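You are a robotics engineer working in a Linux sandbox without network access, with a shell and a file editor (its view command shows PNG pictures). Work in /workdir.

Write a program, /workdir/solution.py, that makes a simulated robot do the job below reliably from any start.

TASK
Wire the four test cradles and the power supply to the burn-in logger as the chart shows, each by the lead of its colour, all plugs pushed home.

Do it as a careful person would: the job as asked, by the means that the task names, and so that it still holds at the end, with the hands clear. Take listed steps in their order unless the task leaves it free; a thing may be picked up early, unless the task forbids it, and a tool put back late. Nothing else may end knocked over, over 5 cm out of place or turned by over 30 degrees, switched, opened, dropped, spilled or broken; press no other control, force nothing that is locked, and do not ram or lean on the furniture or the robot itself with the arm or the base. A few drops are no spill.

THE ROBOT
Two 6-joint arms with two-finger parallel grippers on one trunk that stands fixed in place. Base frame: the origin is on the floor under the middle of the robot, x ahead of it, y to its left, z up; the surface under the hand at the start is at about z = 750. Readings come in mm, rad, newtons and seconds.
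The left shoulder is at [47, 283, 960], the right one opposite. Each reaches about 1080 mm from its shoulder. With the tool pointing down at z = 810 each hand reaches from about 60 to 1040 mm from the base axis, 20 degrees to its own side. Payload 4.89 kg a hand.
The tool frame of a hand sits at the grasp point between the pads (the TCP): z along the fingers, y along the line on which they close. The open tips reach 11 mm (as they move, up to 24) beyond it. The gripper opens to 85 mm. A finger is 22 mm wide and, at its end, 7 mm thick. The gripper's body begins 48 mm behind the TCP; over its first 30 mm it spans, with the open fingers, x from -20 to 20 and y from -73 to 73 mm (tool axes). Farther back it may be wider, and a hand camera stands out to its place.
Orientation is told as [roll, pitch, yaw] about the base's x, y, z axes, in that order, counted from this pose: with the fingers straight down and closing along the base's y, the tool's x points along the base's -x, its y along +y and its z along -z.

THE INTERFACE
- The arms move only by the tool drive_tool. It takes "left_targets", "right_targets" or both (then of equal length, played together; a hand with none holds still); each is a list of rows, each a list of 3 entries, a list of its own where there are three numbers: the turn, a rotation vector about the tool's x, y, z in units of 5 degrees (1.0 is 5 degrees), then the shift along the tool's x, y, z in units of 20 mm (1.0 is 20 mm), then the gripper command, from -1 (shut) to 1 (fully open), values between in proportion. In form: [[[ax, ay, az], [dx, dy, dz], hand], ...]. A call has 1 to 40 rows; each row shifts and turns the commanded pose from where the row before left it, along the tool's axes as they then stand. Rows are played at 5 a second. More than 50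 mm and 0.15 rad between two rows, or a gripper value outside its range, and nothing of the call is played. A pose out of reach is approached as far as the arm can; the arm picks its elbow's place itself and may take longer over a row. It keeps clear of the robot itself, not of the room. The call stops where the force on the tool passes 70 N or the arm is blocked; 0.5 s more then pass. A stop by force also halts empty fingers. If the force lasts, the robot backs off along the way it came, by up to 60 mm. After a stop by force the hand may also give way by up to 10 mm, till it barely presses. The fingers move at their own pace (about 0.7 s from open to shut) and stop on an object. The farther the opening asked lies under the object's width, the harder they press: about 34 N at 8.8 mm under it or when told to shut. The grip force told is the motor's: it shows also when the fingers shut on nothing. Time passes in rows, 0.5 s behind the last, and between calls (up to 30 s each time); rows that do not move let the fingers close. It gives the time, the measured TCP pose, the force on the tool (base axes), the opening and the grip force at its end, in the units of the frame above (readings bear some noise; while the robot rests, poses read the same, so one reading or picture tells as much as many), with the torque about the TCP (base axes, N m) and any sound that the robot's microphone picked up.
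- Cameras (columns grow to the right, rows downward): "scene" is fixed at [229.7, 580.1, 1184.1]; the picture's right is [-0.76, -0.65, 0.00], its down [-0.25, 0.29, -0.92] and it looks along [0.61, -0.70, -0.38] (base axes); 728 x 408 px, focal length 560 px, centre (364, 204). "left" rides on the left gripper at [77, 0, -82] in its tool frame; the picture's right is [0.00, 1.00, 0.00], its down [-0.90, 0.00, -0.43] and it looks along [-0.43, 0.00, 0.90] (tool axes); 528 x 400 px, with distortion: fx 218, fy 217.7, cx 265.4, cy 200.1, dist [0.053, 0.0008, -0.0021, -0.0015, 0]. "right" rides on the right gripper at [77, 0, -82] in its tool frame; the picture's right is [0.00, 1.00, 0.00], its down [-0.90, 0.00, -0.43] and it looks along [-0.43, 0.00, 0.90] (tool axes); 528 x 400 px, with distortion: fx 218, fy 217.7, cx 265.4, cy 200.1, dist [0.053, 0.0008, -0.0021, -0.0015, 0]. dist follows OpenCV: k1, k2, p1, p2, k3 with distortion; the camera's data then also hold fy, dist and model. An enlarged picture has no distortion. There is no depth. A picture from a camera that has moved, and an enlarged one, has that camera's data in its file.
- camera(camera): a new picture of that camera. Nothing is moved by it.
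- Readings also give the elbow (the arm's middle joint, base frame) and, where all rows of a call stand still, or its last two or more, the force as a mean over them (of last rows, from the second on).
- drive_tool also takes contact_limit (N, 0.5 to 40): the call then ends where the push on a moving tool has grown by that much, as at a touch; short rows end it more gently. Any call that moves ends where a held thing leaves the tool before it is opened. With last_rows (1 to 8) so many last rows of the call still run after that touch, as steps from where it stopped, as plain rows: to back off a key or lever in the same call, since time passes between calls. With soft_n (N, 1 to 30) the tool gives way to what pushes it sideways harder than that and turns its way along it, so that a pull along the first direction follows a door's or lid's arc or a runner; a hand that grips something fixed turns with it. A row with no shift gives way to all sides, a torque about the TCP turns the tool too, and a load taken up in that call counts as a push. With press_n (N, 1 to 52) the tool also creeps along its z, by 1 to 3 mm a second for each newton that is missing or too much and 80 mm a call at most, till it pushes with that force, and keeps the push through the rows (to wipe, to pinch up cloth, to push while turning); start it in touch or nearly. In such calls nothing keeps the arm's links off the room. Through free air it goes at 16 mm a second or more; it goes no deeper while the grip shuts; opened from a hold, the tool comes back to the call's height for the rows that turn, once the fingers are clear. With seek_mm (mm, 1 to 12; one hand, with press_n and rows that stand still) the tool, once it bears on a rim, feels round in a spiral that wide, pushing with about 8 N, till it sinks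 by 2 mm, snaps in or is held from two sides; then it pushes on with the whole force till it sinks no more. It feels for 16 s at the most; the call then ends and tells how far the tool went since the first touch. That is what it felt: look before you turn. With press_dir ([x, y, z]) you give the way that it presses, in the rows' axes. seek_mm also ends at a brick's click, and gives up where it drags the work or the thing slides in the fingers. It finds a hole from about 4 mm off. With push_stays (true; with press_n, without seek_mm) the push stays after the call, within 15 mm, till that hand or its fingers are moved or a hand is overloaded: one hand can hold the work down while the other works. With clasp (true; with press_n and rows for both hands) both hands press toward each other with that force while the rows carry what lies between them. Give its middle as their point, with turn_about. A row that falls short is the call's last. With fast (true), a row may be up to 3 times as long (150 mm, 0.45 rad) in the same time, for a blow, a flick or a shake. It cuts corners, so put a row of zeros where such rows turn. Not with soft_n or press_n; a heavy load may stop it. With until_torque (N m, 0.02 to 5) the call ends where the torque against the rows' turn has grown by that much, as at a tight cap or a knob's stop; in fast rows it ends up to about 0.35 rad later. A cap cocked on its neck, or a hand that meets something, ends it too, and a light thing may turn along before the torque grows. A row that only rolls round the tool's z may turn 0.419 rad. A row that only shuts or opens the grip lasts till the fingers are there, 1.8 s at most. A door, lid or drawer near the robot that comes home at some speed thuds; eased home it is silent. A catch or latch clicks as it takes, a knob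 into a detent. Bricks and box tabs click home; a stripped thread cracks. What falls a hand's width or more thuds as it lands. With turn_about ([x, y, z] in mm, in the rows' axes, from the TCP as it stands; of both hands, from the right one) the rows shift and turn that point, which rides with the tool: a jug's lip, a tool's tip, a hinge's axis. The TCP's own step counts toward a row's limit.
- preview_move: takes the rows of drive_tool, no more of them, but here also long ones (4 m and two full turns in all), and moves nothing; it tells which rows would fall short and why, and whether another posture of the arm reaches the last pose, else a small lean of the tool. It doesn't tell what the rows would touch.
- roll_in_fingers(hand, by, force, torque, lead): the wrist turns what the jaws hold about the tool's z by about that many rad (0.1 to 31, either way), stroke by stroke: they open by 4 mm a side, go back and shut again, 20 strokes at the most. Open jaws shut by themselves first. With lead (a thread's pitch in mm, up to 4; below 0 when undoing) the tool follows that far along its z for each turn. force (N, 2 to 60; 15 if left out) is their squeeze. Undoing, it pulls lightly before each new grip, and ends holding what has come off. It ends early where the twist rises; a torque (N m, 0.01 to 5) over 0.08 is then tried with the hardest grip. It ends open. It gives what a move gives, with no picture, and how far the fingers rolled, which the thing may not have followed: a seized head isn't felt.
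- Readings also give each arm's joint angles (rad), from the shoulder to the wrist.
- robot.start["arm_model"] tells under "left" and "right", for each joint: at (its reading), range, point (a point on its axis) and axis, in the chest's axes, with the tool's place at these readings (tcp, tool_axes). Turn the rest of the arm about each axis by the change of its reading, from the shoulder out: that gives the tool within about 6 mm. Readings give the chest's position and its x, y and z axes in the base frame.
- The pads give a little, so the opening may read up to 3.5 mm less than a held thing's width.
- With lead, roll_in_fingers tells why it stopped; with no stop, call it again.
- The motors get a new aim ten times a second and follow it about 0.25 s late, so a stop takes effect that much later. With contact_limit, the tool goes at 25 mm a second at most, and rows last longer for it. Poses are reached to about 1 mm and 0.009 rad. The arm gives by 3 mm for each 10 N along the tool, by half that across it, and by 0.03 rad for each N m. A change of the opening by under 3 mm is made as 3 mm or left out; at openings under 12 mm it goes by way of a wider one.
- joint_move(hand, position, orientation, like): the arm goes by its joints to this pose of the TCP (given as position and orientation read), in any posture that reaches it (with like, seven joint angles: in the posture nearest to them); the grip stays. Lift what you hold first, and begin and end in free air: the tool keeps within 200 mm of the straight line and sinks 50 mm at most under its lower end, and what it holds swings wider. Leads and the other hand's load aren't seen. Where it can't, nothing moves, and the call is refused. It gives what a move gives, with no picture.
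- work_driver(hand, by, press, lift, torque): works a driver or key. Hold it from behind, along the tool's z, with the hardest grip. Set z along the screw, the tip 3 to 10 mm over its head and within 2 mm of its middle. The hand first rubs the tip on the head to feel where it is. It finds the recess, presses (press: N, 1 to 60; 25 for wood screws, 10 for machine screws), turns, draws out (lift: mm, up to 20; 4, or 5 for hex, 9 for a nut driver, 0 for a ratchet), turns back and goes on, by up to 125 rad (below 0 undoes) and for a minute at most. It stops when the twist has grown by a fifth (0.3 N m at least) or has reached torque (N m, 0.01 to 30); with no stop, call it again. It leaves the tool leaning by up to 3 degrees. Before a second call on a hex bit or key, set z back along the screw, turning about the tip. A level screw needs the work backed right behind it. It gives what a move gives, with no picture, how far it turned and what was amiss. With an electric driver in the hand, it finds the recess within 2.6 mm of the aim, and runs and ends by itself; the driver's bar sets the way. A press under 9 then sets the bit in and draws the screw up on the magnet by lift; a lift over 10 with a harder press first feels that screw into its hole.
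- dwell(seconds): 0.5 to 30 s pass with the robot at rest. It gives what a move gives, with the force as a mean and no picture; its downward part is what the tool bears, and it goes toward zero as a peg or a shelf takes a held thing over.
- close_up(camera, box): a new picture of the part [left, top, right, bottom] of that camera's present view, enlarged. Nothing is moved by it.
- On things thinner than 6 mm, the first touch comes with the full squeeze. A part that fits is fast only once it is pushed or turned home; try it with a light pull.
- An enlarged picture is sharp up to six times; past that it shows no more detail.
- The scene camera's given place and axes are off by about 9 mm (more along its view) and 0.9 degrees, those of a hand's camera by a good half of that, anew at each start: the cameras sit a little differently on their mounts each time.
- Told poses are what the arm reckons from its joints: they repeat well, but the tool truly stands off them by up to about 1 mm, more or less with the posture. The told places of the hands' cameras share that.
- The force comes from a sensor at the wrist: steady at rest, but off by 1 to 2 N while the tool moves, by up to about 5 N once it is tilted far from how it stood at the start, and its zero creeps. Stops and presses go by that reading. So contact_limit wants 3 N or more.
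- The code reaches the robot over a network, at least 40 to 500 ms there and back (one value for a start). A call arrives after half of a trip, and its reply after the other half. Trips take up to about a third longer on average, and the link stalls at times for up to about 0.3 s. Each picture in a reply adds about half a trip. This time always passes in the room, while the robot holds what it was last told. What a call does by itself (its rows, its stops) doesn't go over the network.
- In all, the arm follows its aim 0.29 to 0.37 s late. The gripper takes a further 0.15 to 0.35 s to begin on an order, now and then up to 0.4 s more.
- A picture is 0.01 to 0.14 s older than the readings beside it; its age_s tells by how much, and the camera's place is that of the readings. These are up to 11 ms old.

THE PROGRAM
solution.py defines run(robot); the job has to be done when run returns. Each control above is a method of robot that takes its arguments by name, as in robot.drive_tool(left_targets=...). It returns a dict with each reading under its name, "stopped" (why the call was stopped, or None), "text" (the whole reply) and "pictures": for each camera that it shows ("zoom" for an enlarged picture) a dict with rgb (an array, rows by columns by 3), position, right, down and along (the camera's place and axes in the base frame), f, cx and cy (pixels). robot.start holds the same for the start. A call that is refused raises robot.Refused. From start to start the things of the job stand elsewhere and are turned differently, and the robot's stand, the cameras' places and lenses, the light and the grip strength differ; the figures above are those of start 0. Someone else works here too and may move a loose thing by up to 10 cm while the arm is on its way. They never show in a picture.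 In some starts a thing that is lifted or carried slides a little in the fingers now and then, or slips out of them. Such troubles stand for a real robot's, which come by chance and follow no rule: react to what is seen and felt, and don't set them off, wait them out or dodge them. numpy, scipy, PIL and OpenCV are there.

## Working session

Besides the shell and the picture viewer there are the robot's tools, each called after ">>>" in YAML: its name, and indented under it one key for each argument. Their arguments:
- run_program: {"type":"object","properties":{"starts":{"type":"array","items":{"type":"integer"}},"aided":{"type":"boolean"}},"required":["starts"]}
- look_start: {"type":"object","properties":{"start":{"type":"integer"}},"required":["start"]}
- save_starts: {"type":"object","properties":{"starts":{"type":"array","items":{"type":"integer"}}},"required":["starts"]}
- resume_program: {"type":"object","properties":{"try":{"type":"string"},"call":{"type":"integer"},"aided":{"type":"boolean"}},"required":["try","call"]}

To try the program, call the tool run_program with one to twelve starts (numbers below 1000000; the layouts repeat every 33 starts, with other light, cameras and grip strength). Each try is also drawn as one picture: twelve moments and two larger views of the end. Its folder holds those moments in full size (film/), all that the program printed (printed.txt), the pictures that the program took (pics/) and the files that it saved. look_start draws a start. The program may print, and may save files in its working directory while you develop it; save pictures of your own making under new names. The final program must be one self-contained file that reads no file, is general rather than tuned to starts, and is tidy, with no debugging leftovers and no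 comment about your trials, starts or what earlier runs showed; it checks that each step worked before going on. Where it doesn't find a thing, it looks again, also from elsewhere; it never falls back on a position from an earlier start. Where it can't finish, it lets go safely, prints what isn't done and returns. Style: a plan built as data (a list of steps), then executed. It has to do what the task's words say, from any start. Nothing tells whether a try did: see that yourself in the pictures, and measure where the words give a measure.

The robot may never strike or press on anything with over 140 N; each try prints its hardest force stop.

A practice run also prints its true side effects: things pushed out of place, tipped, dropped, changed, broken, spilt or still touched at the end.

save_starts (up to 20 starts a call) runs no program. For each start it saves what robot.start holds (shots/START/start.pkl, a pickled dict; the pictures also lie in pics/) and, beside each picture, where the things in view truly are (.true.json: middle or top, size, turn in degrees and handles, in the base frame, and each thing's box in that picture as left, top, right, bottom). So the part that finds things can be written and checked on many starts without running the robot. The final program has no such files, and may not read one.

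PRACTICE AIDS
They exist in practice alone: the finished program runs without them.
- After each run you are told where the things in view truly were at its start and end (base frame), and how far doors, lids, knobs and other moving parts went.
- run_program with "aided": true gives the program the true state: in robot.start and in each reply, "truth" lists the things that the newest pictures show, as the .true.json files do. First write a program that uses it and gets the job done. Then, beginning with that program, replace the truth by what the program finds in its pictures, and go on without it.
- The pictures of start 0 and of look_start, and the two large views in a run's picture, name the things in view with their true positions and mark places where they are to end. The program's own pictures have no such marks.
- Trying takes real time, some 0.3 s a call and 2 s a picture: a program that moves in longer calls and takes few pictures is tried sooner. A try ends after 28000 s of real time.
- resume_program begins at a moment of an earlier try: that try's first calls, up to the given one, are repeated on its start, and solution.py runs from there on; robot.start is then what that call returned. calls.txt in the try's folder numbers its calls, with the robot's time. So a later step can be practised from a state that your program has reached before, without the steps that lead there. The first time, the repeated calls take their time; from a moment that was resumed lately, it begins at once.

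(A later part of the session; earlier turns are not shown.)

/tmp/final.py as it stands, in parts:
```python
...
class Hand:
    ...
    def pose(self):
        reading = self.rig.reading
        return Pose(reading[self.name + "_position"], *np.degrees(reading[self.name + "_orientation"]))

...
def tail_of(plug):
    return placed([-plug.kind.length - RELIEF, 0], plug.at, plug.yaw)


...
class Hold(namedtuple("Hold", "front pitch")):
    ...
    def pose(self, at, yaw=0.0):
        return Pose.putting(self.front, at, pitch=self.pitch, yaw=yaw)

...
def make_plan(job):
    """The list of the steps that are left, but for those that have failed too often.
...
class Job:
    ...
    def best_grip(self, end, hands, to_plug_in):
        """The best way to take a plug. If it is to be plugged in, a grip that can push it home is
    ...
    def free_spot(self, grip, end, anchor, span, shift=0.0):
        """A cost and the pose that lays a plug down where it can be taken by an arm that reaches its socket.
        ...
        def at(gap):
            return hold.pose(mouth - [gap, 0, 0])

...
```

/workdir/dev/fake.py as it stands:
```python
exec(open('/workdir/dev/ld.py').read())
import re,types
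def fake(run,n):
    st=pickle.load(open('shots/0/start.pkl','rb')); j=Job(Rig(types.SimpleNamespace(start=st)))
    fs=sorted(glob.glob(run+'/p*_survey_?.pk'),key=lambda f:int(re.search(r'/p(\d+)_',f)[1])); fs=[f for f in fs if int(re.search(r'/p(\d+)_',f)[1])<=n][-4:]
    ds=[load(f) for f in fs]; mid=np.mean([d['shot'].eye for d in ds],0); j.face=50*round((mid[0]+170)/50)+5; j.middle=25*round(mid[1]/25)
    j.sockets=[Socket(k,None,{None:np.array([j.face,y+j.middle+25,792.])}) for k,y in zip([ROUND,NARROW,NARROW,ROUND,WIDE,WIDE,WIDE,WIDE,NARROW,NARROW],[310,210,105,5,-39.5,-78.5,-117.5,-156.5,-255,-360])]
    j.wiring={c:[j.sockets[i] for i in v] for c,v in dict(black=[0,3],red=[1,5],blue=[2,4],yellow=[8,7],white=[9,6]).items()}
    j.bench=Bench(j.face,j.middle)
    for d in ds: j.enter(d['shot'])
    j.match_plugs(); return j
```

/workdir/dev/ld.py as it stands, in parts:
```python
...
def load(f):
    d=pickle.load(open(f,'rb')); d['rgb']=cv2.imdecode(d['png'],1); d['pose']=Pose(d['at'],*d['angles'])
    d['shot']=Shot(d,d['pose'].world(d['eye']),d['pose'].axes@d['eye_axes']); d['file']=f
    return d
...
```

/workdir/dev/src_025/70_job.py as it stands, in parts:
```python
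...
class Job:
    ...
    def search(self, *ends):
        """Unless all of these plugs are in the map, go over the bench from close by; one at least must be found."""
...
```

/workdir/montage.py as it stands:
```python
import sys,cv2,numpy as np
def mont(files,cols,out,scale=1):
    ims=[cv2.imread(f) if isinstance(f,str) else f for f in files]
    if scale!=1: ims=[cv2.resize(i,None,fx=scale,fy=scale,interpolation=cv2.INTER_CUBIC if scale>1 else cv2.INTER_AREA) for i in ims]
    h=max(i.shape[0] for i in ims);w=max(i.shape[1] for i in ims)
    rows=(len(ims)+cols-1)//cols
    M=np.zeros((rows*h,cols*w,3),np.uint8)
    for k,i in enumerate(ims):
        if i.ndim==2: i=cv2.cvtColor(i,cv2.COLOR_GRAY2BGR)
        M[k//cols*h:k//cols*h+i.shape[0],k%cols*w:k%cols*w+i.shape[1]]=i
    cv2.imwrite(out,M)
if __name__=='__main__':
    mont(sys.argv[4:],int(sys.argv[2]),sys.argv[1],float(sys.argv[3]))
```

```bash
cd /workdir; cat dev/ld.py; python - <<'EOF'
# offline: the plan and the chosen grips/spots must be the same before and after tidying
import subprocess,sys
code='''
import sys,glob,pickle,numpy as np
src=open("dev/fake.py").read().split("\\n",1)[1]
ld=open("dev/ld.py").read()
exec(ld); exec(open(sys.argv[1]).read()); exec(src)
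for run,n in (("runs/024_start290",30),("runs/024_start277",30),("runs/024_start323",200),("runs/024_start310",30)):
    j=fake(run,n); plan=make_plan(j)
    print([(type(s).__name__,s.colour,getattr(getattr(s,"lane",None),"depth",None)) for s in plan][:6])
    for e in list(j.plugs)[:4]:
        g=j.best_grip(e,j.rig.hands,True)
        print(g and (round(g.cost,3),g.pose.at.round(2).tolist(),round(j.free_spot(g,e,tail_of(j.plugs[e])-[0,150],177)[0],3)))
'''
o=[subprocess.run([sys.executable,'-c',code,f],capture_output=True,text=True) for f in ('/tmp/before.py','/tmp/final.py')]
print(o[0].stderr[-600:],o[1].stderr[-600:],len(o[0].stdout),o[0].stdout==o[1].stdout)
EOF
```

```text
import glob,pickle,sys,os
sys.path.insert(0,'/workdir')
exec(''.join(open(f).read() for f in sorted(glob.glob('/workdir/src/*.py'))))
from montage import mont
np.set_printoptions(precision=2, suppress=True, linewidth=170)
def load(f):
    d=pickle.load(open(f,'rb')); d['rgb']=cv2.imdecode(d['png'],1); d['pose']=Pose(d['at'],*d['angles'])
    d['shot']=Shot(d,d['pose'].world(d['eye']),d['pose'].axes@d['eye_axes']); d['file']=f
    return d
def bgr(im,text=None):
    im=np.clip(im,0,255).astype('u1'); im=np.ascontiguousarray(im[...,::-1]) if im.ndim==3 else cv2.cvtColor(im,cv2.COLOR_GRAY2BGR)
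    if text: cv2.putText(im,str(text),(4,14),0,0.5,(0,255,0),1)
    return im
SHOW={'red':(255,0,0),'yellow':(255,255,0),'blue':(0,80,255),'white':(255,255,255),'black':(0,255,0),'blend':(160,0,160)}
def showmap(b,plugs=(),text=None):
    im=sum(b.likeness[c][...,None]*SHOW[c] for c in SHOW)+b.top[...,None]*np.array([35,35,35.])
    im=bgr(im,text)
    for p in plugs:
        k=p.kind; P=placed([[0,k.width/2],[-k.length,k.width/2],[-k.length,-k.width/2],[0,-k.width/2],[k.shell+4,0]],p.at,p.yaw)-b.corner
        cv2.polylines(im,[np.round(P[:,::-1]*16).astype('i4')],True,(255,0,255),1,cv2.LINE_AA,4)
    return im
def truth_front(t):
    k={'wide':WIDE,'narrow':NARROW,'round':ROUND}[t['name'].split()[0]]; yaw=t['yaw']+90
    tot=k.shell+k.length+10
    return k,np.array(t['centre'][:2])+heading(yaw)*(tot/2-k.shell),wrap(yaw)
  1687 True
```

```bash
cd /workdir; cat src/*.py > solution.py; rm -rf dev/src_027; cp -r src dev/src_027; python -c "import ast;ast.parse(open('solution.py').read())"; md5sum solution.py; ls runs | sed 's/.*start//' | sort -n | tail -1
```

```text
52704ad7758b767d753980bf97534b43  solution.py
422
```

>>> run_program:
  starts: [500,501,502,503,504,505,506,507,508,509,510,511]

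```text
start 500: the program ran to its end; ended at 880 s after 397 calls; force stops 0; side effects: none; picture: runs/027_start500/film.png
truly, at the start (base frame, mm): black lead middle [811.0, 41.0, 752.0]; round black plug middle [808.0, 263.0, 754.0], turned 0.0 degrees; round black plug middle [814.0, -180.0, 754.0], turned -179.0 degrees; red lead middle [772.0, -115.0, 753.0]; narrow red plug middle [779.0, 93.0, 754.0], turned -24.0 degrees; wide red plug middle [762.0, -330.0, 754.0], turned 174.0 degrees; blue lead middle [739.0, 48.0, 752.0]; narrow blue plug middle [739.0, 268.0, 754.0], turned 0.0 degrees; wide blue plug middle [734.0, -174.0, 757.0], turned 178.0 degrees; yellow lead middle [769.0, -64.0, 753.0]; wide yellow plug middle [822.0, 151.0, 755.0], turned -15.0 degrees; narrow yellow plug middle [716.0, -277.0, 754.0], turned 166.0 degrees; white lead middle [657.0, -75.0, 752.0]; wide white plug middle [678.0, 145.0, 754.0], turned -5.0 degrees; narrow white plug middle [636.0, -295.0, 754.0], turned 175.0 degrees; scroll wheel middle [921.0, 210.0, 830.0], turned to -0.0 degrees (shut 0.0, open 360.0)
truly, at the end (base frame, mm): black lead middle [757.0, 157.0, 769.0]; round black plug middle [842.0, 310.0, 792.0], turned -90.0 degrees; round black plug middle [842.0, 5.0, 792.0], turned -90.0 degrees; red lead middle [752.0, 64.0, 769.0]; narrow red plug middle [840.0, 209.0, 792.0], turned -90.0 degrees; wide red plug middle [841.0, -78.0, 792.0], turned -90.0 degrees; blue lead middle [729.0, 27.0, 769.0]; narrow blue plug middle [840.0, 104.0, 792.0], turned -90.0 degrees; wide blue plug middle [841.0, -39.0, 791.0], turned -90.0 degrees; yellow lead middle [727.0, -202.0, 771.0]; wide yellow plug middle [841.0, -156.0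, 792.0], turned -90.0 degrees; narrow yellow plug middle [840.0, -255.0, 792.0], turned -90.0 degrees; white lead middle [741.0, -238.0, 770.0]; wide white plug middle [841.0, -117.0, 792.0], turned -90.0 degrees; narrow white plug middle [840.0, -361.0, 792.0], turned -90.0 degrees; scroll wheel middle [920.0, -255.0, 830.0], turned to -0.0 degrees (shut 0.0, open 360.0)
truly, parts that move: scroll wheel turns from 0 (shut) to 360 (open) degrees: -0 at the start, -0 to -0 on the way, -0 at the end; right mouse button turns from 0 (shut) to 1 (open) degrees: -0 at the start, -0 to -0 on the way, -0 at the end; left mouse button turns from 0 (shut) to 1 (open) degrees: -0 at the start, -0 to -0 on the way, -0 at the end

start 501: the program ran to its end; ended at 697 s after 371 calls; force stops 0; side effects: none; picture: runs/027_start501/film.png
truly, at the start (base frame, mm): black lead middle [816.0, -110.0, 752.0]; round black plug middle [811.0, 112.0, 754.0], turned 1.0 degrees; round black plug middle [820.0, -331.0, 754.0], turned -179.0 degrees; red lead middle [773.0, -95.0, 752.0]; narrow red plug middle [772.0, 124.0, 754.0], turned -2.0 degrees; wide red plug middle [770.0, -316.0, 754.0], turned 180.0 degrees; blue lead middle [764.0, 22.0, 753.0]; narrow blue plug middle [801.0, 236.0, 754.0], turned -9.0 degrees; wide blue plug middle [734.0, -193.0, 754.0], turned -176.0 degrees; yellow lead middle [675.0, -135.0, 752.0]; wide yellow plug middle [627.0, 81.0, 754.0], turned 9.0 degrees; narrow yellow plug middle [721.0, -350.0, 754.0], turned -168.0 degrees; white lead middle [681.0, 28.0, 753.0]; wide white plug middle [737.0, 241.0, 754.0], turned -12.0 degrees; narrow white plug middle [641.0, -185.0, 754.0], turned -176.0 degrees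; scroll wheel middle [921.0, 160.0, 830.0], turned to -0.0 degrees (shut 0.0, open 360.0)
truly, at the end (base frame, mm): black lead middle [757.0, 107.0, 769.0]; round black plug middle [842.0, 260.0, 792.0], turned -90.0 degrees; round black plug middle [842.0, -45.0, 792.0], turned -90.0 degrees; red lead middle [752.0, 15.0, 769.0]; narrow red plug middle [840.0, 159.0, 792.0], turned -90.0 degrees; wide red plug middle [841.0, -128.0, 792.0], turned -90.0 degrees; blue lead middle [730.0, -23.0, 769.0]; narrow blue plug middle [840.0, 54.0, 791.0], turned -90.0 degrees; wide blue plug middle [841.0, -89.0, 792.0], turned -90.0 degrees; yellow lead middle [727.0, -253.0, 769.0]; wide yellow plug middle [841.0, -206.0, 792.0], turned -90.0 degrees; narrow yellow plug middle [840.0, -305.0, 792.0], turned -90.0 degrees; white lead middle [740.0, -284.0, 774.0]; wide white plug middle [841.0, -167.0, 792.0], turned -90.0 degrees; narrow white plug middle [840.0, -410.0, 792.0], turned -90.0 degrees; scroll wheel middle [921.0, 160.0, 830.0], turned to -0.0 degrees (shut 0.0, open 360.0)
truly, parts that move: scroll wheel turns from 0 (shut) to 360 (open) degrees: -0 at the start, -0 to -0 on the way, -0 at the end; right mouse button turns from 0 (shut) to 1 (open) degrees: -0 at the start, -0 to -0 on the way, -0 at the end; left mouse button turns from 0 (shut) to 1 (open) degrees: -0 at the start, -0 to -0 on the way, -0 at the end

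start 502: the program ran to its end; ended at 829 s after 397 calls; force stops 0; side effects: none; picture: runs/027_start502/film.png
truly, at the start (base frame, mm): black lead middle [830.0, -38.0, 752.0]; round black plug middle [828.0, 184.0, 754.0], turned 0.0 degrees; round black plug middle [832.0, -260.0, 754.0], turned -180.0 degrees; red lead middle [796.0, 29.0, 752.0]; narrow red plug middle [816.0, 248.0, 754.0], turned -5.0 degrees; wide red plug middle [776.0, -192.0, 754.0], turned 175.0 degrees; blue lead middle [723.0, 62.0, 752.0]; narrow blue plug middle [715.0, 282.0, 754.0], turned 2.0 degrees; wide blue plug middle [730.0, -160.0, 754.0], turned -178.0 degrees; yellow lead middle [683.0, -185.0, 752.0]; wide yellow plug middle [710.0, 35.0, 754.0], turned -7.0 degrees; narrow yellow plug middle [656.0, -404.0, 754.0], turned 176.0 degrees; white lead middle [661.0, -90.0, 753.0]; wide white plug middle [637.0, 130.0, 754.0], turned 5.0 degrees; narrow white plug middle [723.0, -298.0, 754.0], turned -152.0 degrees; scroll wheel middle [921.0, 210.0, 830.0], turned to -0.0 degrees (shut 0.0, open 360.0)
truly, at the end (base frame, mm): black lead middle [757.0, 157.0, 769.0]; round black plug middle [840.0, 310.0, 792.0], turned -90.0 degrees; round black plug middle [842.0, 5.0, 792.0], turned -91.0 degrees; red lead middle [752.0, 64.0, 769.0]; narrow red plug middle [840.0, 209.0, 792.0], turned -90.0 degrees; wide red plug middle [841.0, -78.0, 792.0], turned -90.0 degrees; blue lead middle [729.0, 27.0, 770.0]; narrow blue plug middle [839.0, 104.0, 792.0], turned -90.0 degrees; wide blue plug middle [841.0, -39.0, 792.0], turned -90.0 degrees; yellow lead middle [727.0, -204.0, 769.0]; wide yellow plug middle [841.0, -156.0, 792.0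], turned -90.0 degrees; narrow yellow plug middle [839.0, -256.0, 791.0], turned -88.0 degrees; white lead middle [740.0, -235.0, 774.0]; wide white plug middle [841.0, -117.0, 792.0], turned -90.0 degrees; narrow white plug middle [840.0, -361.0, 792.0], turned -90.0 degrees; scroll wheel middle [920.0, -255.0, 830.0], turned to -0.0 degrees (shut 0.0, open 360.0)
truly, parts that move: scroll wheel turns from 0 (shut) to 360 (open) degrees: -0 at the start, -0 to -0 on the way, -0 at the end; right mouse button turns from 0 (shut) to 1 (open) degrees: -0 at the start, -0 to -0 on the way, -0 at the end; left mouse button turns from 0 (shut) to 1 (open) degrees: -0 at the start, -0 to -0 on the way, -0 at the end; yellow thumb button slides from 0 (shut) to 1 (open) mm: -0 at the start, -0 to -0 on the way, -0 at the end

start 503: the program ran to its end; ended at 703 s after 370 calls; force stops 0; side effects: none; picture: runs/027_start503/film.png
truly, at the start (base frame, mm): black lead middle [874.0, 36.0, 752.0]; round black plug middle [878.0, 258.0, 754.0], turned -1.0 degrees; round black plug middle [871.0, -186.0, 754.0], turned 179.0 degrees; red lead middle [851.0, -61.0, 752.0]; narrow red plug middle [859.0, 159.0, 754.0], turned 1.0 degrees; wide red plug middle [834.0, -282.0, 754.0], turned 175.0 degrees; blue lead middle [790.0, 7.0, 752.0]; narrow blue plug middle [797.0, 228.0, 754.0], turned -2.0 degrees; wide blue plug middle [782.0, -214.0, 754.0], turned 178.0 degrees; yellow lead middle [752.0, -218.0, 753.0]; wide yellow plug middle [693.0, -7.0, 754.0], turned 14.0 degrees; narrow yellow plug middle [796.0, -432.0, 754.0], turned -165.0 degrees; white lead middle [724.0, -5.0, 752.0]; wide white plug middle [714.0, 214.0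, 754.0], turned -2.0 degrees; narrow white plug middle [710.0, -221.0, 754.0], turned -180.0 degrees; scroll wheel middle [970.0, -410.0, 830.0], turned to -0.0 degrees (shut 0.0, open 360.0)
truly, at the end (base frame, mm): black lead middle [807.0, 107.0, 769.0]; round black plug middle [892.0, 260.0, 792.0], turned -90.0 degrees; round black plug middle [892.0, -45.0, 792.0], turned -91.0 degrees; red lead middle [802.0, 14.0, 769.0]; narrow red plug middle [890.0, 159.0, 792.0], turned -90.0 degrees; wide red plug middle [891.0, -128.0, 792.0], turned -90.0 degrees; blue lead middle [780.0, -23.0, 770.0]; narrow blue plug middle [890.0, 54.0, 792.0], turned -90.0 degrees; wide blue plug middle [891.0, -89.0, 792.0], turned -90.0 degrees; yellow lead middle [777.0, -251.0, 771.0]; wide yellow plug middle [891.0, -206.0, 792.0], turned -90.0 degrees; narrow yellow plug middle [890.0, -305.0, 792.0], turned -90.0 degrees; white lead middle [790.0, -287.0, 770.0]; wide white plug middle [891.0, -167.0, 792.0], turned -90.0 degrees; narrow white plug middle [889.0, -410.0, 792.0], turned -90.0 degrees; scroll wheel middle [971.0, 160.0, 830.0], turned to -0.0 degrees (shut 0.0, open 360.0)
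truly, parts that move: scroll wheel turns from 0 (shut) to 360 (open) degrees: -0 at the start, -0 to -0 on the way, -0 at the end; right mouse button turns from 0 (shut) to 1 (open) degrees: -0 at the start, -0 to -0 on the way, -0 at the end; left mouse button turns from 0 (shut) to 1 (open) degrees: -0 at the start, -0 to -0 on the way, -0 at the end

start 504: the program ran to its end; ended at 678 s after 373 calls; force stops 0; side effects: none; picture: runs/027_start504/film.png
truly, at the start (base frame, mm): black lead middle [787.0, 165.0, 752.0]; round black plug middle [789.0, 386.0, 754.0], turned -1.0 degrees; round black plug middle [786.0, -54.0, 754.0], turned -170.0 degrees; red lead middle [762.0, 12.0, 753.0]; narrow red plug middle [756.0, 232.0, 754.0], turned 1.0 degrees; wide red plug middle [766.0, -210.0, 754.0], turned -178.0 degrees; blue lead middle [792.0, 73.0, 753.0]; narrow blue plug middle [773.0, 292.0, 754.0], turned 5.0 degrees; wide blue plug middle [807.0, -148.0, 754.0], turned -176.0 degrees; yellow lead middle [765.0, -114.0, 752.0]; wide yellow plug middle [705.0, 100.0, 754.0], turned 15.0 degrees; narrow yellow plug middle [825.0, -326.0, 754.0], turned -164.0 degrees; white lead middle [698.0, -41.0, 752.0]; wide white plug middle [673.0, 179.0, 754.0], turned 7.0 degrees; narrow white plug middle [724.0, -260.0, 754.0], turned -173.0 degrees; scroll wheel middle [920.0, -260.0, 830.0], turned to -0.0 degrees (shut 0.0, open 360.0)
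truly, at the end (base frame, mm): black lead middle [757.0, 257.0, 770.0]; round black plug middle [842.0, 410.0, 792.0], turned -90.0 degrees; round black plug middle [842.0, 105.0, 792.0], turned -90.0 degrees; red lead middle [752.0, 164.0, 769.0]; narrow red plug middle [840.0, 309.0, 792.0], turned -90.0 degrees; wide red plug middle [841.0, 22.0, 792.0], turned -90.0 degrees; blue lead middle [730.0, 127.0, 770.0]; narrow blue plug middle [840.0, 205.0, 792.0], turned -90.0 degrees; wide blue plug middle [841.0, 60.0, 792.0], turned -90.0 degrees; yellow lead middle [727.0, -101.0, 771.0]; wide yellow plug middle [841.0, -56.0, 792.0], turned -90.0 degrees; narrow yellow plug middle [840.0, -155.0, 792.0], turned -90.0 degrees; white lead middle [741.0, -137.0, 770.0]; wide white plug middle [841.0, -17.0, 792.0], turned -90.0 degrees; narrow white plug middle [840.0, -260.0, 792.0], turned -90.0 degrees; scroll wheel middle [921.0, 310.0, 830.0], turned to -0.0 degrees (shut 0.0, open 360.0)
truly, parts that move: scroll wheel turns from 0 (shut) to 360 (open) degrees: -0 at the start, -0 to -0 on the way, -0 at the end; right mouse button turns from 0 (shut) to 1 (open) degrees: -0 at the start, -0 to -0 on the way, -0 at the end; left mouse button turns from 0 (shut) to 1 (open) degrees: -0 at the start, -0 to -0 on the way, -0 at the end; yellow thumb button slides from 0 (shut) to 1 (open) mm: -0 at the start, -0 to -0 on the way, -0 at the end

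start 505: the program ran to its end; ended at 715 s after 388 calls; force stops 0; side effects: none; picture: runs/027_start505/film.png
truly, at the start (base frame, mm): black lead middle [884.0, -157.0, 752.0]; round black plug middle [882.0, 64.0, 754.0], turned 0.0 degrees; round black plug middle [884.0, -379.0, 754.0], turned -179.0 degrees; red lead middle [859.0, -228.0, 752.0]; narrow red plug middle [869.0, -9.0, 754.0], turned 1.0 degrees; wide red plug middle [845.0, -447.0, 754.0], turned 178.0 degrees; blue lead middle [830.0, -64.0, 753.0]; narrow blue plug middle [784.0, 151.0, 754.0], turned 12.0 degrees; wide blue plug middle [856.0, -282.0, 757.0], turned 173.0 degrees; yellow lead middle [733.0, -259.0, 753.0]; wide yellow plug middle [759.0, -39.0, 754.0], turned -4.0 degrees; narrow yellow plug middle [710.0, -478.0, 754.0], turned 175.0 degrees; white lead middle [749.0, -146.0, 752.0]; wide white plug middle [723.0, 74.0, 754.0], turned 6.0 degrees; narrow white plug middle [774.0, -364.0, 754.0], turned -173.0 degrees; scroll wheel middle [970.0, -355.0, 830.0], turned to -0.0 degrees (shut 0.0, open 360.0)
truly, at the end (base frame, mm): black lead middle [806.0, 55.0, 772.0]; round black plug middle [892.0, 210.0, 792.0], turned -90.0 degrees; round black plug middle [892.0, -95.0, 792.0], turned -90.0 degrees; red lead middle [802.0, -35.0, 768.0]; narrow red plug middle [890.0, 109.0, 792.0], turned -89.0 degrees; wide red plug middle [891.0, -178.0, 791.0], turned -90.0 degrees; blue lead middle [779.0, -73.0, 770.0]; narrow blue plug middle [890.0, 4.0, 792.0], turned -90.0 degrees; wide blue plug middle [890.0, -139.0, 792.0], turned -90.0 degrees; yellow lead middle [777.0, -301.0, 770.0]; wide yellow plug middle [891.0, -256.0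, 792.0], turned -90.0 degrees; narrow yellow plug middle [889.0, -355.0, 792.0], turned -90.0 degrees; white lead middle [791.0, -337.0, 770.0]; wide white plug middle [891.0, -217.0, 792.0], turned -90.0 degrees; narrow white plug middle [890.0, -461.0, 792.0], turned -90.0 degrees; scroll wheel middle [971.0, 110.0, 830.0], turned to -0.0 degrees (shut 0.0, open 360.0)
truly, parts that move: scroll wheel turns from 0 (shut) to 360 (open) degrees: -0 at the start, -0 to -0 on the way, -0 at the end; right mouse button turns from 0 (shut) to 1 (open) degrees: -0 at the start, -0 to -0 on the way, -0 at the end; left mouse button turns from 0 (shut) to 1 (open) degrees: -0 at the start, -0 to -0 on the way, -0 at the end

start 506: the program ran to its end; ended at 958 s after 428 calls; force stops 0; side effects: none; picture: runs/027_start506/film.png
truly, at the start (base frame, mm): black lead middle [873.0, -71.0, 753.0]; round black plug middle [860.0, 150.0, 754.0], turned 3.0 degrees; round black plug middle [878.0, -292.0, 754.0], turned -178.0 degrees; red lead middle [869.0, -133.0, 752.0]; narrow red plug middle [894.0, 85.0, 754.0], turned -10.0 degrees; wide red plug middle [863.0, -355.0, 754.0], turned 179.0 degrees; blue lead middle [795.0, 50.0, 752.0]; narrow blue plug middle [799.0, 271.0, 754.0], turned -1.0 degrees; wide blue plug middle [790.0, -171.0, 754.0], turned 179.0 degrees; yellow lead middle [772.0, -156.0, 755.0]; wide yellow plug middle [767.0, 51.0, 755.0], turned 22.0 degrees; narrow yellow plug middle [745.0, -366.0, 754.0], turned -171.0 degrees; white lead middle [738.0, -58.0, 752.0]; wide white plug middle [683.0, 157.0, 754.0], turned 14.0 degrees; narrow white plug middle [791.0, -271.0, 754.0], turned -172.0 degrees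; scroll wheel middle [971.0, 160.0, 830.0], turned to -0.0 degrees (shut 0.0, open 360.0)
truly, at the end (base frame, mm): black lead middle [807.0, 107.0, 769.0]; round black plug middle [892.0, 260.0, 792.0], turned -90.0 degrees; round black plug middle [892.0, -45.0, 792.0], turned -91.0 degrees; red lead middle [802.0, 14.0, 770.0]; narrow red plug middle [890.0, 160.0, 793.0], turned -90.0 degrees; wide red plug middle [891.0, -128.0, 792.0], turned -90.0 degrees; blue lead middle [780.0, -23.0, 770.0]; narrow blue plug middle [890.0, 54.0, 792.0], turned -90.0 degrees; wide blue plug middle [891.0, -89.0, 792.0], turned -90.0 degrees; yellow lead middle [777.0, -251.0, 771.0]; wide yellow plug middle [891.0, -206.0, 792.0], turned -90.0 degrees; narrow yellow plug middle [890.0, -306.0, 792.0], turned -90.0 degrees; white lead middle [791.0, -287.0, 770.0]; wide white plug middle [891.0, -167.0, 792.0], turned -90.0 degrees; narrow white plug middle [890.0, -411.0, 792.0], turned -90.0 degrees; scroll wheel middle [971.0, 160.0, 830.0], turned to -0.0 degrees (shut 0.0, open 360.0)
truly, parts that move: scroll wheel turns from 0 (shut) to 360 (open) degrees: -0 at the start, -0 to -0 on the way, -0 at the end; right mouse button turns from 0 (shut) to 1 (open) degrees: -0 at the start, -0 to -0 on the way, -0 at the end; left mouse button turns from 0 (shut) to 1 (open) degrees: -0 at the start, -0 to -0 on the way, -0 at the end

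start 507: the program ran to its end; ended at 735 s after 382 calls; force stops 0; side effects: none; picture: runs/027_start507/film.png
truly, at the start (base frame, mm): black lead middle [812.0, -2.0, 752.0]; round black plug middle [803.0, 219.0, 754.0], turned 2.0 degrees; round black plug middle [820.0, -224.0, 754.0], turned -178.0 degrees; red lead middle [786.0, -71.0, 752.0]; narrow red plug middle [756.0, 147.0, 754.0], turned 8.0 degrees; wide red plug middle [815.0, -291.0, 754.0], turned -172.0 degrees; blue lead middle [742.0, 43.0, 752.0]; narrow blue plug middle [737.0, 263.0, 754.0], turned 1.0 degrees; wide blue plug middle [747.0, -178.0, 754.0], turned -179.0 degrees; yellow lead middle [722.0, -87.0, 752.0]; wide yellow plug middle [712.0, 133.0, 754.0], turned 1.0 degrees; narrow yellow plug middle [725.0, -306.0, 754.0], turned -174.0 degrees; white lead middle [693.0, -100.0, 753.0]; wide white plug middle [661.0, 116.0, 754.0], turned 12.0 degrees; narrow white plug middle [754.0, -307.0, 755.0], turned -154.0 degrees; scroll wheel middle [920.0, -255.0, 830.0], turned to -0.0 degrees (shut 0.0, open 360.0)
truly, at the end (base frame, mm): black lead middle [757.0, 157.0, 769.0]; round black plug middle [842.0, 310.0, 792.0], turned -90.0 degrees; round black plug middle [842.0, 5.0, 792.0], turned -90.0 degrees; red lead middle [752.0, 64.0, 768.0]; narrow red plug middle [840.0, 209.0, 791.0], turned -90.0 degrees; wide red plug middle [841.0, -78.0, 792.0], turned -90.0 degrees; blue lead middle [729.0, 27.0, 769.0]; narrow blue plug middle [840.0, 104.0, 792.0], turned -90.0 degrees; wide blue plug middle [841.0, -39.0, 791.0], turned -90.0 degrees; yellow lead middle [727.0, -202.0, 771.0]; wide yellow plug middle [841.0, -156.0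, 792.0], turned -90.0 degrees; narrow yellow plug middle [840.0, -256.0, 792.0], turned -90.0 degrees; white lead middle [740.0, -238.0, 769.0]; wide white plug middle [841.0, -117.0, 792.0], turned -90.0 degrees; narrow white plug middle [840.0, -360.0, 791.0], turned -90.0 degrees; scroll wheel middle [920.0, -255.0, 830.0], turned to -0.0 degrees (shut 0.0, open 360.0)
truly, parts that move: scroll wheel turns from 0 (shut) to 360 (open) degrees: -0 at the start, -0 to -0 on the way, -0 at the end; right mouse button turns from 0 (shut) to 1 (open) degrees: -0 at the start, -0 to -0 on the way, -0 at the end; left mouse button turns from 0 (shut) to 1 (open) degrees: -0 at the start, -0 to -0 on the way, -0 at the end; yellow thumb button slides from 0 (shut) to 1 (open) mm: -0 at the start, -0 to -0 on the way, -0 at the end

start 508: the program ran to its end; ended at 788 s after 390 calls; force stops 0; side effects: none; picture: runs/027_start508/film.png
truly, at the start (base frame, mm): black lead middle [811.0, -1.0, 752.0]; round black plug middle [818.0, 221.0, 754.0], turned -2.0 degrees; round black plug middle [804.0, -223.0, 754.0], turned 178.0 degrees; red lead middle [763.0, -54.0, 753.0]; narrow red plug middle [758.0, 165.0, 754.0], turned 1.0 degrees; wide red plug middle [770.0, -273.0, 755.0], turned -170.0 degrees; blue lead middle [758.0, 28.0, 753.0]; narrow blue plug middle [776.0, 247.0, 754.0], turned -5.0 degrees; wide blue plug middle [740.0, -192.0, 754.0], turned 175.0 degrees; yellow lead middle [757.0, -165.0, 753.0]; wide yellow plug middle [715.0, 51.0, 754.0], turned 2.0 degrees; narrow yellow plug middle [814.0, -378.0, 754.0], turned -167.0 degrees; white lead middle [631.0, -95.0, 752.0]; wide white plug middle [631.0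, 126.0, 754.0], turned 0.0 degrees; narrow white plug middle [632.0, -315.0, 754.0], turned -180.0 degrees; scroll wheel middle [921.0, 210.0, 830.0], turned to -0.0 degrees (shut 0.0, open 360.0)
truly, at the end (base frame, mm): black lead middle [757.0, 157.0, 769.0]; round black plug middle [842.0, 310.0, 792.0], turned -90.0 degrees; round black plug middle [842.0, 5.0, 792.0], turned -91.0 degrees; red lead middle [752.0, 64.0, 769.0]; narrow red plug middle [840.0, 209.0, 792.0], turned -90.0 degrees; wide red plug middle [841.0, -78.0, 792.0], turned -90.0 degrees; blue lead middle [730.0, 27.0, 770.0]; narrow blue plug middle [840.0, 105.0, 792.0], turned -90.0 degrees; wide blue plug middle [841.0, -39.0, 792.0], turned -90.0 degrees; yellow lead middle [727.0, -201.0, 771.0]; wide yellow plug middle [841.0, -156.0, 792.0], turned -90.0 degrees; narrow yellow plug middle [840.0, -255.0, 792.0], turned -90.0 degrees; white lead middle [741.0, -238.0, 770.0]; wide white plug middle [841.0, -117.0, 792.0], turned -90.0 degrees; narrow white plug middle [840.0, -361.0, 792.0], turned -90.0 degrees; scroll wheel middle [920.0, -255.0, 830.0], turned to -0.0 degrees (shut 0.0, open 360.0)
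truly, parts that move: scroll wheel turns from 0 (shut) to 360 (open) degrees: -0 at the start, -0 to -0 on the way, -0 at the end; right mouse button turns from 0 (shut) to 1 (open) degrees: -0 at the start, -0 to -0 on the way, -0 at the end; left mouse button turns from 0 (shut) to 1 (open) degrees: -0 at the start, -0 to -0 on the way, -0 at the end; yellow thumb button slides from 0 (shut) to 1 (open) mm: -0 at the start, -0 to -0 on the way, -0 at the end

start 509: the program ran to its end; ended at 704 s after 369 calls; force stops 0; side effects: none; picture: runs/027_start509/film.png
truly, at the start (base frame, mm): black lead middle [819.0, -13.0, 752.0]; round black plug middle [819.0, 209.0, 754.0], turned 0.0 degrees; round black plug middle [819.0, -234.0, 754.0], turned -180.0 degrees; red lead middle [798.0, -93.0, 752.0]; narrow red plug middle [793.0, 127.0, 754.0], turned 6.0 degrees; wide red plug middle [789.0, -314.0, 754.0], turned 178.0 degrees; blue lead middle [752.0, -8.0, 753.0]; narrow blue plug middle [760.0, 212.0, 754.0], turned -2.0 degrees; wide blue plug middle [741.0, -230.0, 755.0], turned 176.0 degrees; yellow lead middle [745.0, -169.0, 752.0]; wide yellow plug middle [706.0, 49.0, 754.0], turned 10.0 degrees; narrow yellow plug middle [782.0, -386.0, 754.0], turned -170.0 degrees; white lead middle [686.0, -19.0, 752.0]; wide white plug middle [683.0, 203.0, 754.0], turned 1.0 degrees; narrow white plug middle [690.0, -239.0, 754.0], turned -179.0 degrees; scroll wheel middle [921.0, 160.0, 830.0], turned to -0.0 degrees (shut 0.0, open 360.0)
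truly, at the end (base frame, mm): black lead middle [757.0, 107.0, 769.0]; round black plug middle [842.0, 260.0, 792.0], turned -90.0 degrees; round black plug middle [842.0, -45.0, 791.0], turned -90.0 degrees; red lead middle [750.0, 17.0, 768.0]; narrow red plug middle [840.0, 159.0, 792.0], turned -90.0 degrees; wide red plug middle [840.0, -127.0, 792.0], turned -93.0 degrees; blue lead middle [729.0, -23.0, 769.0]; narrow blue plug middle [840.0, 54.0, 791.0], turned -90.0 degrees; wide blue plug middle [840.0, -89.0, 792.0], turned -90.0 degrees; yellow lead middle [727.0, -251.0, 770.0]; wide yellow plug middle [841.0, -206.0, 792.0], turned -90.0 degrees; narrow yellow plug middle [840.0, -305.0, 791.0], turned -90.0 degrees; white lead middle [741.0, -287.0, 770.0]; wide white plug middle [841.0, -167.0, 792.0], turned -90.0 degrees; narrow white plug middle [840.0, -411.0, 792.0], turned -90.0 degrees; scroll wheel middle [921.0, 160.0, 830.0], turned to -0.0 degrees (shut 0.0, open 360.0)
truly, parts that move: scroll wheel turns from 0 (shut) to 360 (open) degrees: -0 at the start, -0 to -0 on the way, -0 at the end; right mouse button turns from 0 (shut) to 1 (open) degrees: -0 at the start, -0 to -0 on the way, -0 at the end; left mouse button turns from 0 (shut) to 1 (open) degrees: -0 at the start, -0 to -0 on the way, -0 at the end; yellow thumb button slides from 0 (shut) to 1 (open) mm: -0 at the start, -0 to -0 on the way, -0 at the end

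start 510: the program ran to its end; ended at 743 s after 391 calls; force stops 0; side effects: none; picture: runs/027_start510/film.png
truly, at the start (base frame, mm): black lead middle [878.0, -90.0, 752.0]; round black plug middle [879.0, 132.0, 754.0], turned 0.0 degrees; round black plug middle [877.0, -312.0, 754.0], turned 180.0 degrees; red lead middle [859.0, -170.0, 752.0]; narrow red plug middle [871.0, 50.0, 754.0], turned -3.0 degrees; wide red plug middle [847.0, -391.0, 754.0], turned 177.0 degrees; blue lead middle [801.0, -43.0, 752.0]; narrow blue plug middle [801.0, 177.0, 754.0], turned 0.0 degrees; wide blue plug middle [800.0, -265.0, 754.0], turned 180.0 degrees; yellow lead middle [727.0, -158.0, 752.0]; wide yellow plug middle [747.0, 59.0, 754.0], turned 10.0 degrees; narrow yellow plug middle [714.0, -375.0, 754.0], turned 174.0 degrees; white lead middle [755.0, -134.0, 753.0]; wide white plug middle [700.0, 80.0, 754.0], turned 9.0 degrees; narrow white plug middle [805.0, -348.0, 754.0], turned -166.0 degrees
truly, at the end (base frame, mm): black lead middle [807.0, 107.0, 769.0]; round black plug middle [892.0, 260.0, 792.0], turned -90.0 degrees; round black plug middle [892.0, -45.0, 792.0], turned -90.0 degrees; red lead middle [802.0, 14.0, 768.0]; narrow red plug middle [890.0, 159.0, 792.0], turned -90.0 degrees; wide red plug middle [891.0, -128.0, 792.0], turned -90.0 degrees; blue lead middle [780.0, -24.0, 770.0]; narrow blue plug middle [890.0, 54.0, 792.0], turned -90.0 degrees; wide blue plug middle [891.0, -89.0, 792.0], turned -90.0 degrees; yellow lead middle [777.0, -254.0, 769.0]; wide yellow plug middle [891.0, -206.0, 792.0], turned -90.0 degrees; narrow yellow plug middle [890.0, -305.0, 792.0], turned -90.0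 degrees; white lead middle [790.0, -285.0, 773.0]; wide white plug middle [891.0, -167.0, 792.0], turned -90.0 degrees; narrow white plug middle [890.0, -410.0, 792.0], turned -90.0 degrees; scroll wheel middle [971.0, 160.0, 830.0], turned to -0.0 degrees (shut 0.0, open 360.0)
truly, parts that move: scroll wheel turns from 0 (shut) to 360 (open) degrees: -0 at the start, -0 to -0 on the way, -0 at the end; right mouse button turns from 0 (shut) to 1 (open) degrees: -0 at the start, -0 to -0 on the way, -0 at the end; left mouse button turns from 0 (shut) to 1 (open) degrees: -0 at the start, -0 to -0 on the way, -0 at the end

start 511: the program ran to its end; ended at 705 s after 371 calls; force stops 0; side effects: none; picture: runs/027_start511/film.png
truly, at the start (base frame, mm): black lead middle [863.0, 7.0, 752.0]; round black plug middle [873.0, 229.0, 754.0], turned -3.0 degrees; round black plug middle [852.0, -214.0, 754.0], turned 177.0 degrees; red lead middle [804.0, -223.0, 752.0]; narrow red plug middle [828.0, -4.0, 754.0], turned -6.0 degrees; wide red plug middle [780.0, -443.0, 754.0], turned 174.0 degrees; blue lead middle [800.0, -48.0, 753.0]; narrow blue plug middle [798.0, 173.0, 754.0], turned 0.0 degrees; wide blue plug middle [806.0, -269.0, 757.0], turned -178.0 degrees; yellow lead middle [773.0, -150.0, 753.0]; wide yellow plug middle [730.0, 55.0, 755.0], turned 36.0 degrees; narrow yellow plug middle [767.0, -367.0, 754.0], turned -177.0 degrees; white lead middle [747.0, -53.0, 752.0]; wide white plug middle [752.0, 161.0, 754.0], turned 13.0 degrees; narrow white plug middle [743.0, -268.0, 754.0], turned -178.0 degrees; scroll wheel middle [970.0, -305.0, 830.0], turned to -0.0 degrees (shut 0.0, open 360.0)
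truly, at the end (base frame, mm): black lead middle [807.0, 107.0, 769.0]; round black plug middle [892.0, 260.0, 792.0], turned -90.0 degrees; round black plug middle [892.0, -45.0, 792.0], turned -90.0 degrees; red lead middle [802.0, 14.0, 769.0]; narrow red plug middle [890.0, 159.0, 792.0], turned -90.0 degrees; wide red plug middle [891.0, -128.0, 792.0], turned -90.0 degrees; blue lead middle [780.0, -23.0, 770.0]; narrow blue plug middle [890.0, 54.0, 792.0], turned -90.0 degrees; wide blue plug middle [891.0, -89.0, 792.0], turned -90.0 degrees; yellow lead middle [777.0, -251.0, 771.0]; wide yellow plug middle [891.0, -206.0, 792.0], turned -90.0 degrees; narrow yellow plug middle [890.0, -305.0, 792.0], turned -90.0 degrees; white lead middle [791.0, -287.0, 770.0]; wide white plug middle [891.0, -167.0, 792.0], turned -90.0 degrees; narrow white plug middle [890.0, -410.0, 792.0], turned -90.0 degrees; scroll wheel middle [970.0, -305.0, 830.0], turned to -0.0 degrees (shut 0.0, open 360.0)
truly, parts that move: scroll wheel turns from 0 (shut) to 360 (open) degrees: -0 at the start, -0 to -0 on the way, -0 at the end; right mouse button turns from 0 (shut) to 1 (open) degrees: -0 at the start, -0 to -0 on the way, -0 at the end; left mouse button turns from 0 (shut) to 1 (open) degrees: -0 at the start, -0 to -0 on the way, -0 at the end
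```

```bash
cd /workdir; md5sum solution.py; ls runs/027_start502 | head; ls runs/027_start502/pics | wc -l; head -c 1200 runs/027_start502/calls.txt; echo; for d in runs/027_*; do echo $d printed=$(wc -c < $d/printed.txt) snap=$(grep -ci snap $d/calls.txt) thud=$(grep -ci thud $d/calls.txt) pop=$(grep -ci 'pop' $d/calls.txt); done; cat runs/027_start502/printed.txt
```

```text
52704ad7758b767d753980bf97534b43  solution.py
calls.txt
film
film.png
pics
printed.txt
solution.py
212
1 1.9 s drive_tool
2 3.6 s drive_tool
3 3.9 s close_up
4 4.4 s close_up
5 6.3 s drive_tool
6 8.0 s drive_tool
7 8.3 s close_up
8 8.7 s close_up
9 11.9 s drive_tool
10 12.2 s close_up
11 16.4 s drive_tool
12 16.7 s close_up
13 17.1 s close_up
14 19.9 s drive_tool
15 20.1 s close_up
16 20.6 s close_up
17 22.5 s drive_tool
18 22.8 s close_up
19 23.2 s close_up
20 26.9 s drive_tool
21 30.0 s drive_tool
22 30.3 s close_up
23 34.4 s drive_tool
24 34.6 s close_up
25 35.0 s close_up
26 35.5 s close_up
27 36.0 s close_up
28 39.3 s drive_tool
29 39.6 s close_up
30 40.1 s close_up
31 44.7 s drive_tool
32 47.1 s drive_tool
33 48.8 s drive_tool
34 51.2 s drive_tool
35 52.6 s drive_tool
36 54.4 s drive_tool
37 56.2 s drive_tool
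38 60.2 s drive_tool
39 69.3 s drive_tool
40 72.8 s drive_tool
41 74.6 s drive_tool
42 76.4 s drive_tool
43 78.3 s drive_tool
44 79.6 s drive_tool
45 83.1 s drive_tool
46 83.4 s close_up
47 83.9 s close_up
48 84.3 s close_up
49 84.7 s close_up
50 87.9 s drive_tool
51 88.2 s close_up
52 88.7 s close_up
53 93.4 s drive_tool
54 96.4 s drive_tool
55 98.1 s drive_tool
56 99.8 s drive_tool
57 101.9 s drive_tool
58 103.7 s drive_tool
59 105.2 s drive_tool
60 107.1 s drive_tool
6
runs/027_start500 printed=0 snap=0 thud=0 pop=0
runs/027_start501 printed=0 snap=0 thud=0 pop=0
runs/027_start502 printed=0 snap=0 thud=0 pop=0
runs/027_start503 printed=0 snap=0 thud=0 pop=0
runs/027_start504 printed=0 snap=0 thud=0 pop=0
runs/027_start505 printed=0 snap=0 thud=0 pop=0
runs/027_start506 printed=0 snap=0 thud=0 pop=0
runs/027_start507 printed=0 snap=0 thud=0 pop=0
runs/027_start508 printed=0 snap=0 thud=0 pop=0
runs/027_start509 printed=0 snap=0 thud=0 pop=0
runs/027_start510 printed=0 snap=0 thud=0 pop=0
runs/027_start511 printed=0 snap=0 thud=0 pop=0
```

View /workdir/runs/027_start502/film.png

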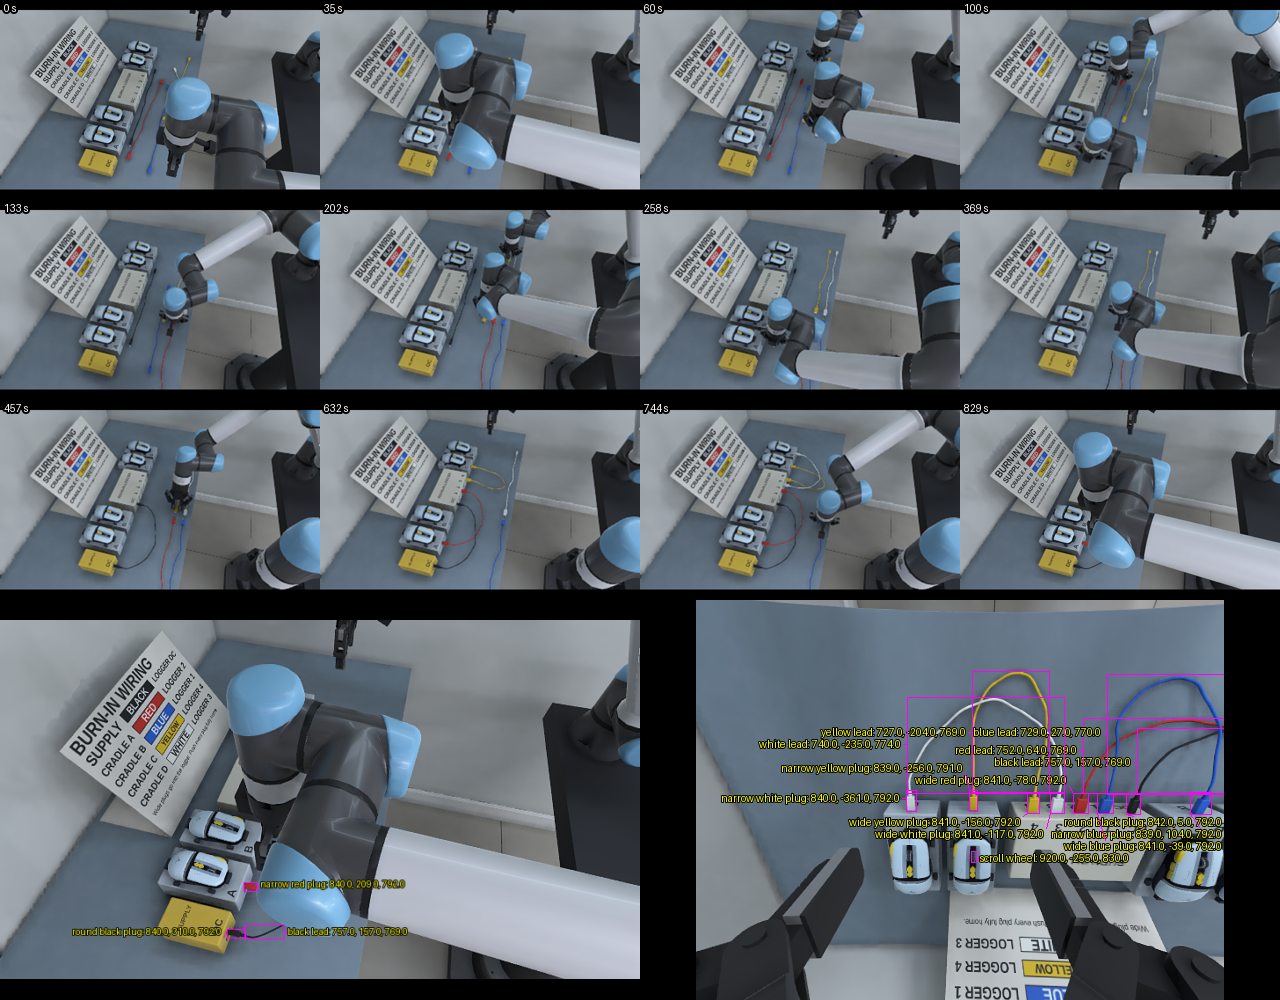

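```bash
cd /workdir; cat > dev/depth.py <<'EOF'
import glob,pickle,re,sys,numpy as np,collections
rows=[]
for run in sorted(sum((glob.glob(a) for a in sys.argv[1:]),[])):
    fs=sorted(glob.glob(run+'/p*_survey_?.pk'),key=lambda f:int(re.search(r'/p(\d+)_',f)[1]))
    hist=collections.defaultdict(list)
    for f in fs:
        d=pickle.load(open(f,'rb'))
        for t in d['truth'] or []:
            if 'plug' in t['name'] and abs(t['centre'][2]-792)<4:
                c=t['centre']; face=855 if c[0]<870 else 905
                key=(t['name'],round((c[1]+3)/50) if 'round' in t['name'] else 0)
                v=(round(c[0]-face,1),round(c[2],1),round(t['yaw']+90,1))
                if not hist[key] or hist[key][-1][1]!=v: hist[key].append((int(re.search(r'/p(\d+)_',f)[1]),v))
    for k,h in hist.items(): rows.append((run,k,h))
for kind in ('round','narrow','wide'):
    r=[x for x in rows if x[1][0].startswith(kind)]
    if not r: continue
    a=np.array([x[2][0][1][0] for x in r]); b=np.array([x[2][-1][1][0] for x in r])
    print(kind,len(r),'first',np.percentile(a,[0,2,10,50,90,100]),'last',np.percentile(b,[0,2,10,50,90,100]))
    for x in sorted(r,key=lambda x:x[2][-1][1][0])[:5]: print('   ',x[0][5:],x[1],x[2][:2],x[2][-1])
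EOF
python dev/depth.py 'runs/021_*' 'runs/023_*' 'runs/024_*' 'runs/020_*'; python - <<'EOF'
import pickle,glob
f=sorted(glob.glob('/workdir/runs/024_start277/p4*_survey_l.pk')+glob.glob('/workdir/runs/024_start277/p3*_survey_l.pk'))[-1]
print([t for t in pickle.load(open(f,'rb'))['truth'] if 'plug' in t['name']][:2])
EOF
grep -h heard runs/024_start277/log.txt | head -3 | cut -c1-420
```

```text
round 61 first [-15.  -13.8 -13.  -13.  -13.  -13. ] last [-15. -14. -13. -13. -13. -13.]
    023_start239 ('round black plug', -1) [(163, (-15.0, 792.0, 0.0)), (186, (-15.0, 792.0, -1.0))] (186, (-15.0, 792.0, -1.0))
    023_start242 ('round black plug', 5) [(590, (-13.0, 791.0, 0.0)), (810, (-14.0, 792.0, 3.0))] (810, (-14.0, 792.0, 3.0))
    024_start356 ('round black plug', 0) [(188, (-14.0, 791.0, 0.0)), (211, (-14.0, 791.0, -1.0))] (211, (-14.0, 791.0, -1.0))
    021_start199 ('round black plug', 0) [(186, (-13.0, 792.0, 0.0))] (186, (-13.0, 792.0, 0.0))
    021_start199 ('round black plug', 6) [(209, (-13.0, 792.0, 0.0))] (209, (-13.0, 792.0, 0.0))
narrow 124 first [-16. -16. -15. -15. -15. -15.] last [-16. -16. -15. -15. -15. -15.]
    021_start202 ('narrow white plug', 0) [(260, (-16.0, 793.0, 0.0))] (260, (-16.0, 793.0, 0.0))
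    021_start204 ('narrow white plug', 0) [(323, (-16.0, 792.0, 0.0))] (323, (-16.0, 792.0, 0.0))
    021_start214 ('narrow white plug', 0) [(229, (-16.0, 792.0, 0.0))] (229, (-16.0, 792.0, 0.0))
    021_start214 ('narrow red plug', 0) [(274, (-16.0, 792.0, 0.0))] (274, (-16.0, 792.0, 0.0))
    024_start323 ('narrow white plug', 0) [(277, (-16.0, 792.0, 0.0))] (277, (-16.0, 792.0, 0.0))
wide 124 first [-15. -15. -14. -14. -14. -13.] last [-15. -15. -14. -14. -14. -14.]
    021_start202 ('wide yellow plug', 0) [(329, (-15.0, 792.0, 0.0))] (329, (-15.0, 792.0, 0.0))
    021_start210 ('wide yellow plug', 0) [(300, (-15.0, 792.0, 0.0))] (300, (-15.0, 792.0, 0.0))
    021_start215 ('wide red plug', 0) [(276, (-15.0, 792.0, 0.0)), (298, (-15.0, 792.0, -1.0))] (298, (-15.0, 792.0, -1.0))
    023_start234 ('wide yellow plug', 0) [(323, (-15.0, 792.0, 0.0))] (323, (-15.0, 792.0, 0.0))
    023_start238 ('wide white plug', 0) [(388, (-15.0, 792.0, 0.0)), (411, (-15.0, 792.0, 3.0))] (411, (-15.0, 792.0, 3.0))
[{'name': 'round black plug', 'centre': [842.0, 310.0, 792.0], 'size': [11.0, 9.0, 46.0], 'yaw': -90.0, 'tilt': 90, 'foot_top_z': [787.0, 797.0]}, {'name': 'round black plug', 'centre': [842.0, 5.0, 792.0], 'size': [11.0, 9.0, 46.0], 'yaw': -91.0, 'tilt': 90, 'foot_top_z': [787.0, 797.0]}]
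  #173 334.4 l 10 [834.8, 5.1, 813.8] [  0.2 -14.7   0.2] F [-1.5, 0.1, 0.2] gap 10.8 29.0 {'contact_limit': 15} stopped in row 10 (left hand): the force on the tool changed by as much as  ['heard: snap']
  #196 373.8 l 7 [835.0, 310.2, 813.4] [  0.  -14.5   0. ] F [-1.7, -0.2, 2.6] gap 10.8 28.4 {'contact_limit': 25} stopped in row 7 (left hand): the force on the tool changed by as much as w ['heard: snap']
  #221 418.2 r 7 [835.2, -116.8, 814.1] [  0.  -14.5   0.1] F [-2.3, -0.6, 1.1] gap 16.8 28.8 {'contact_limit': 25} stopped in row 7 (right hand): the force on the tool changed by as much as  ['heard: snap']
```

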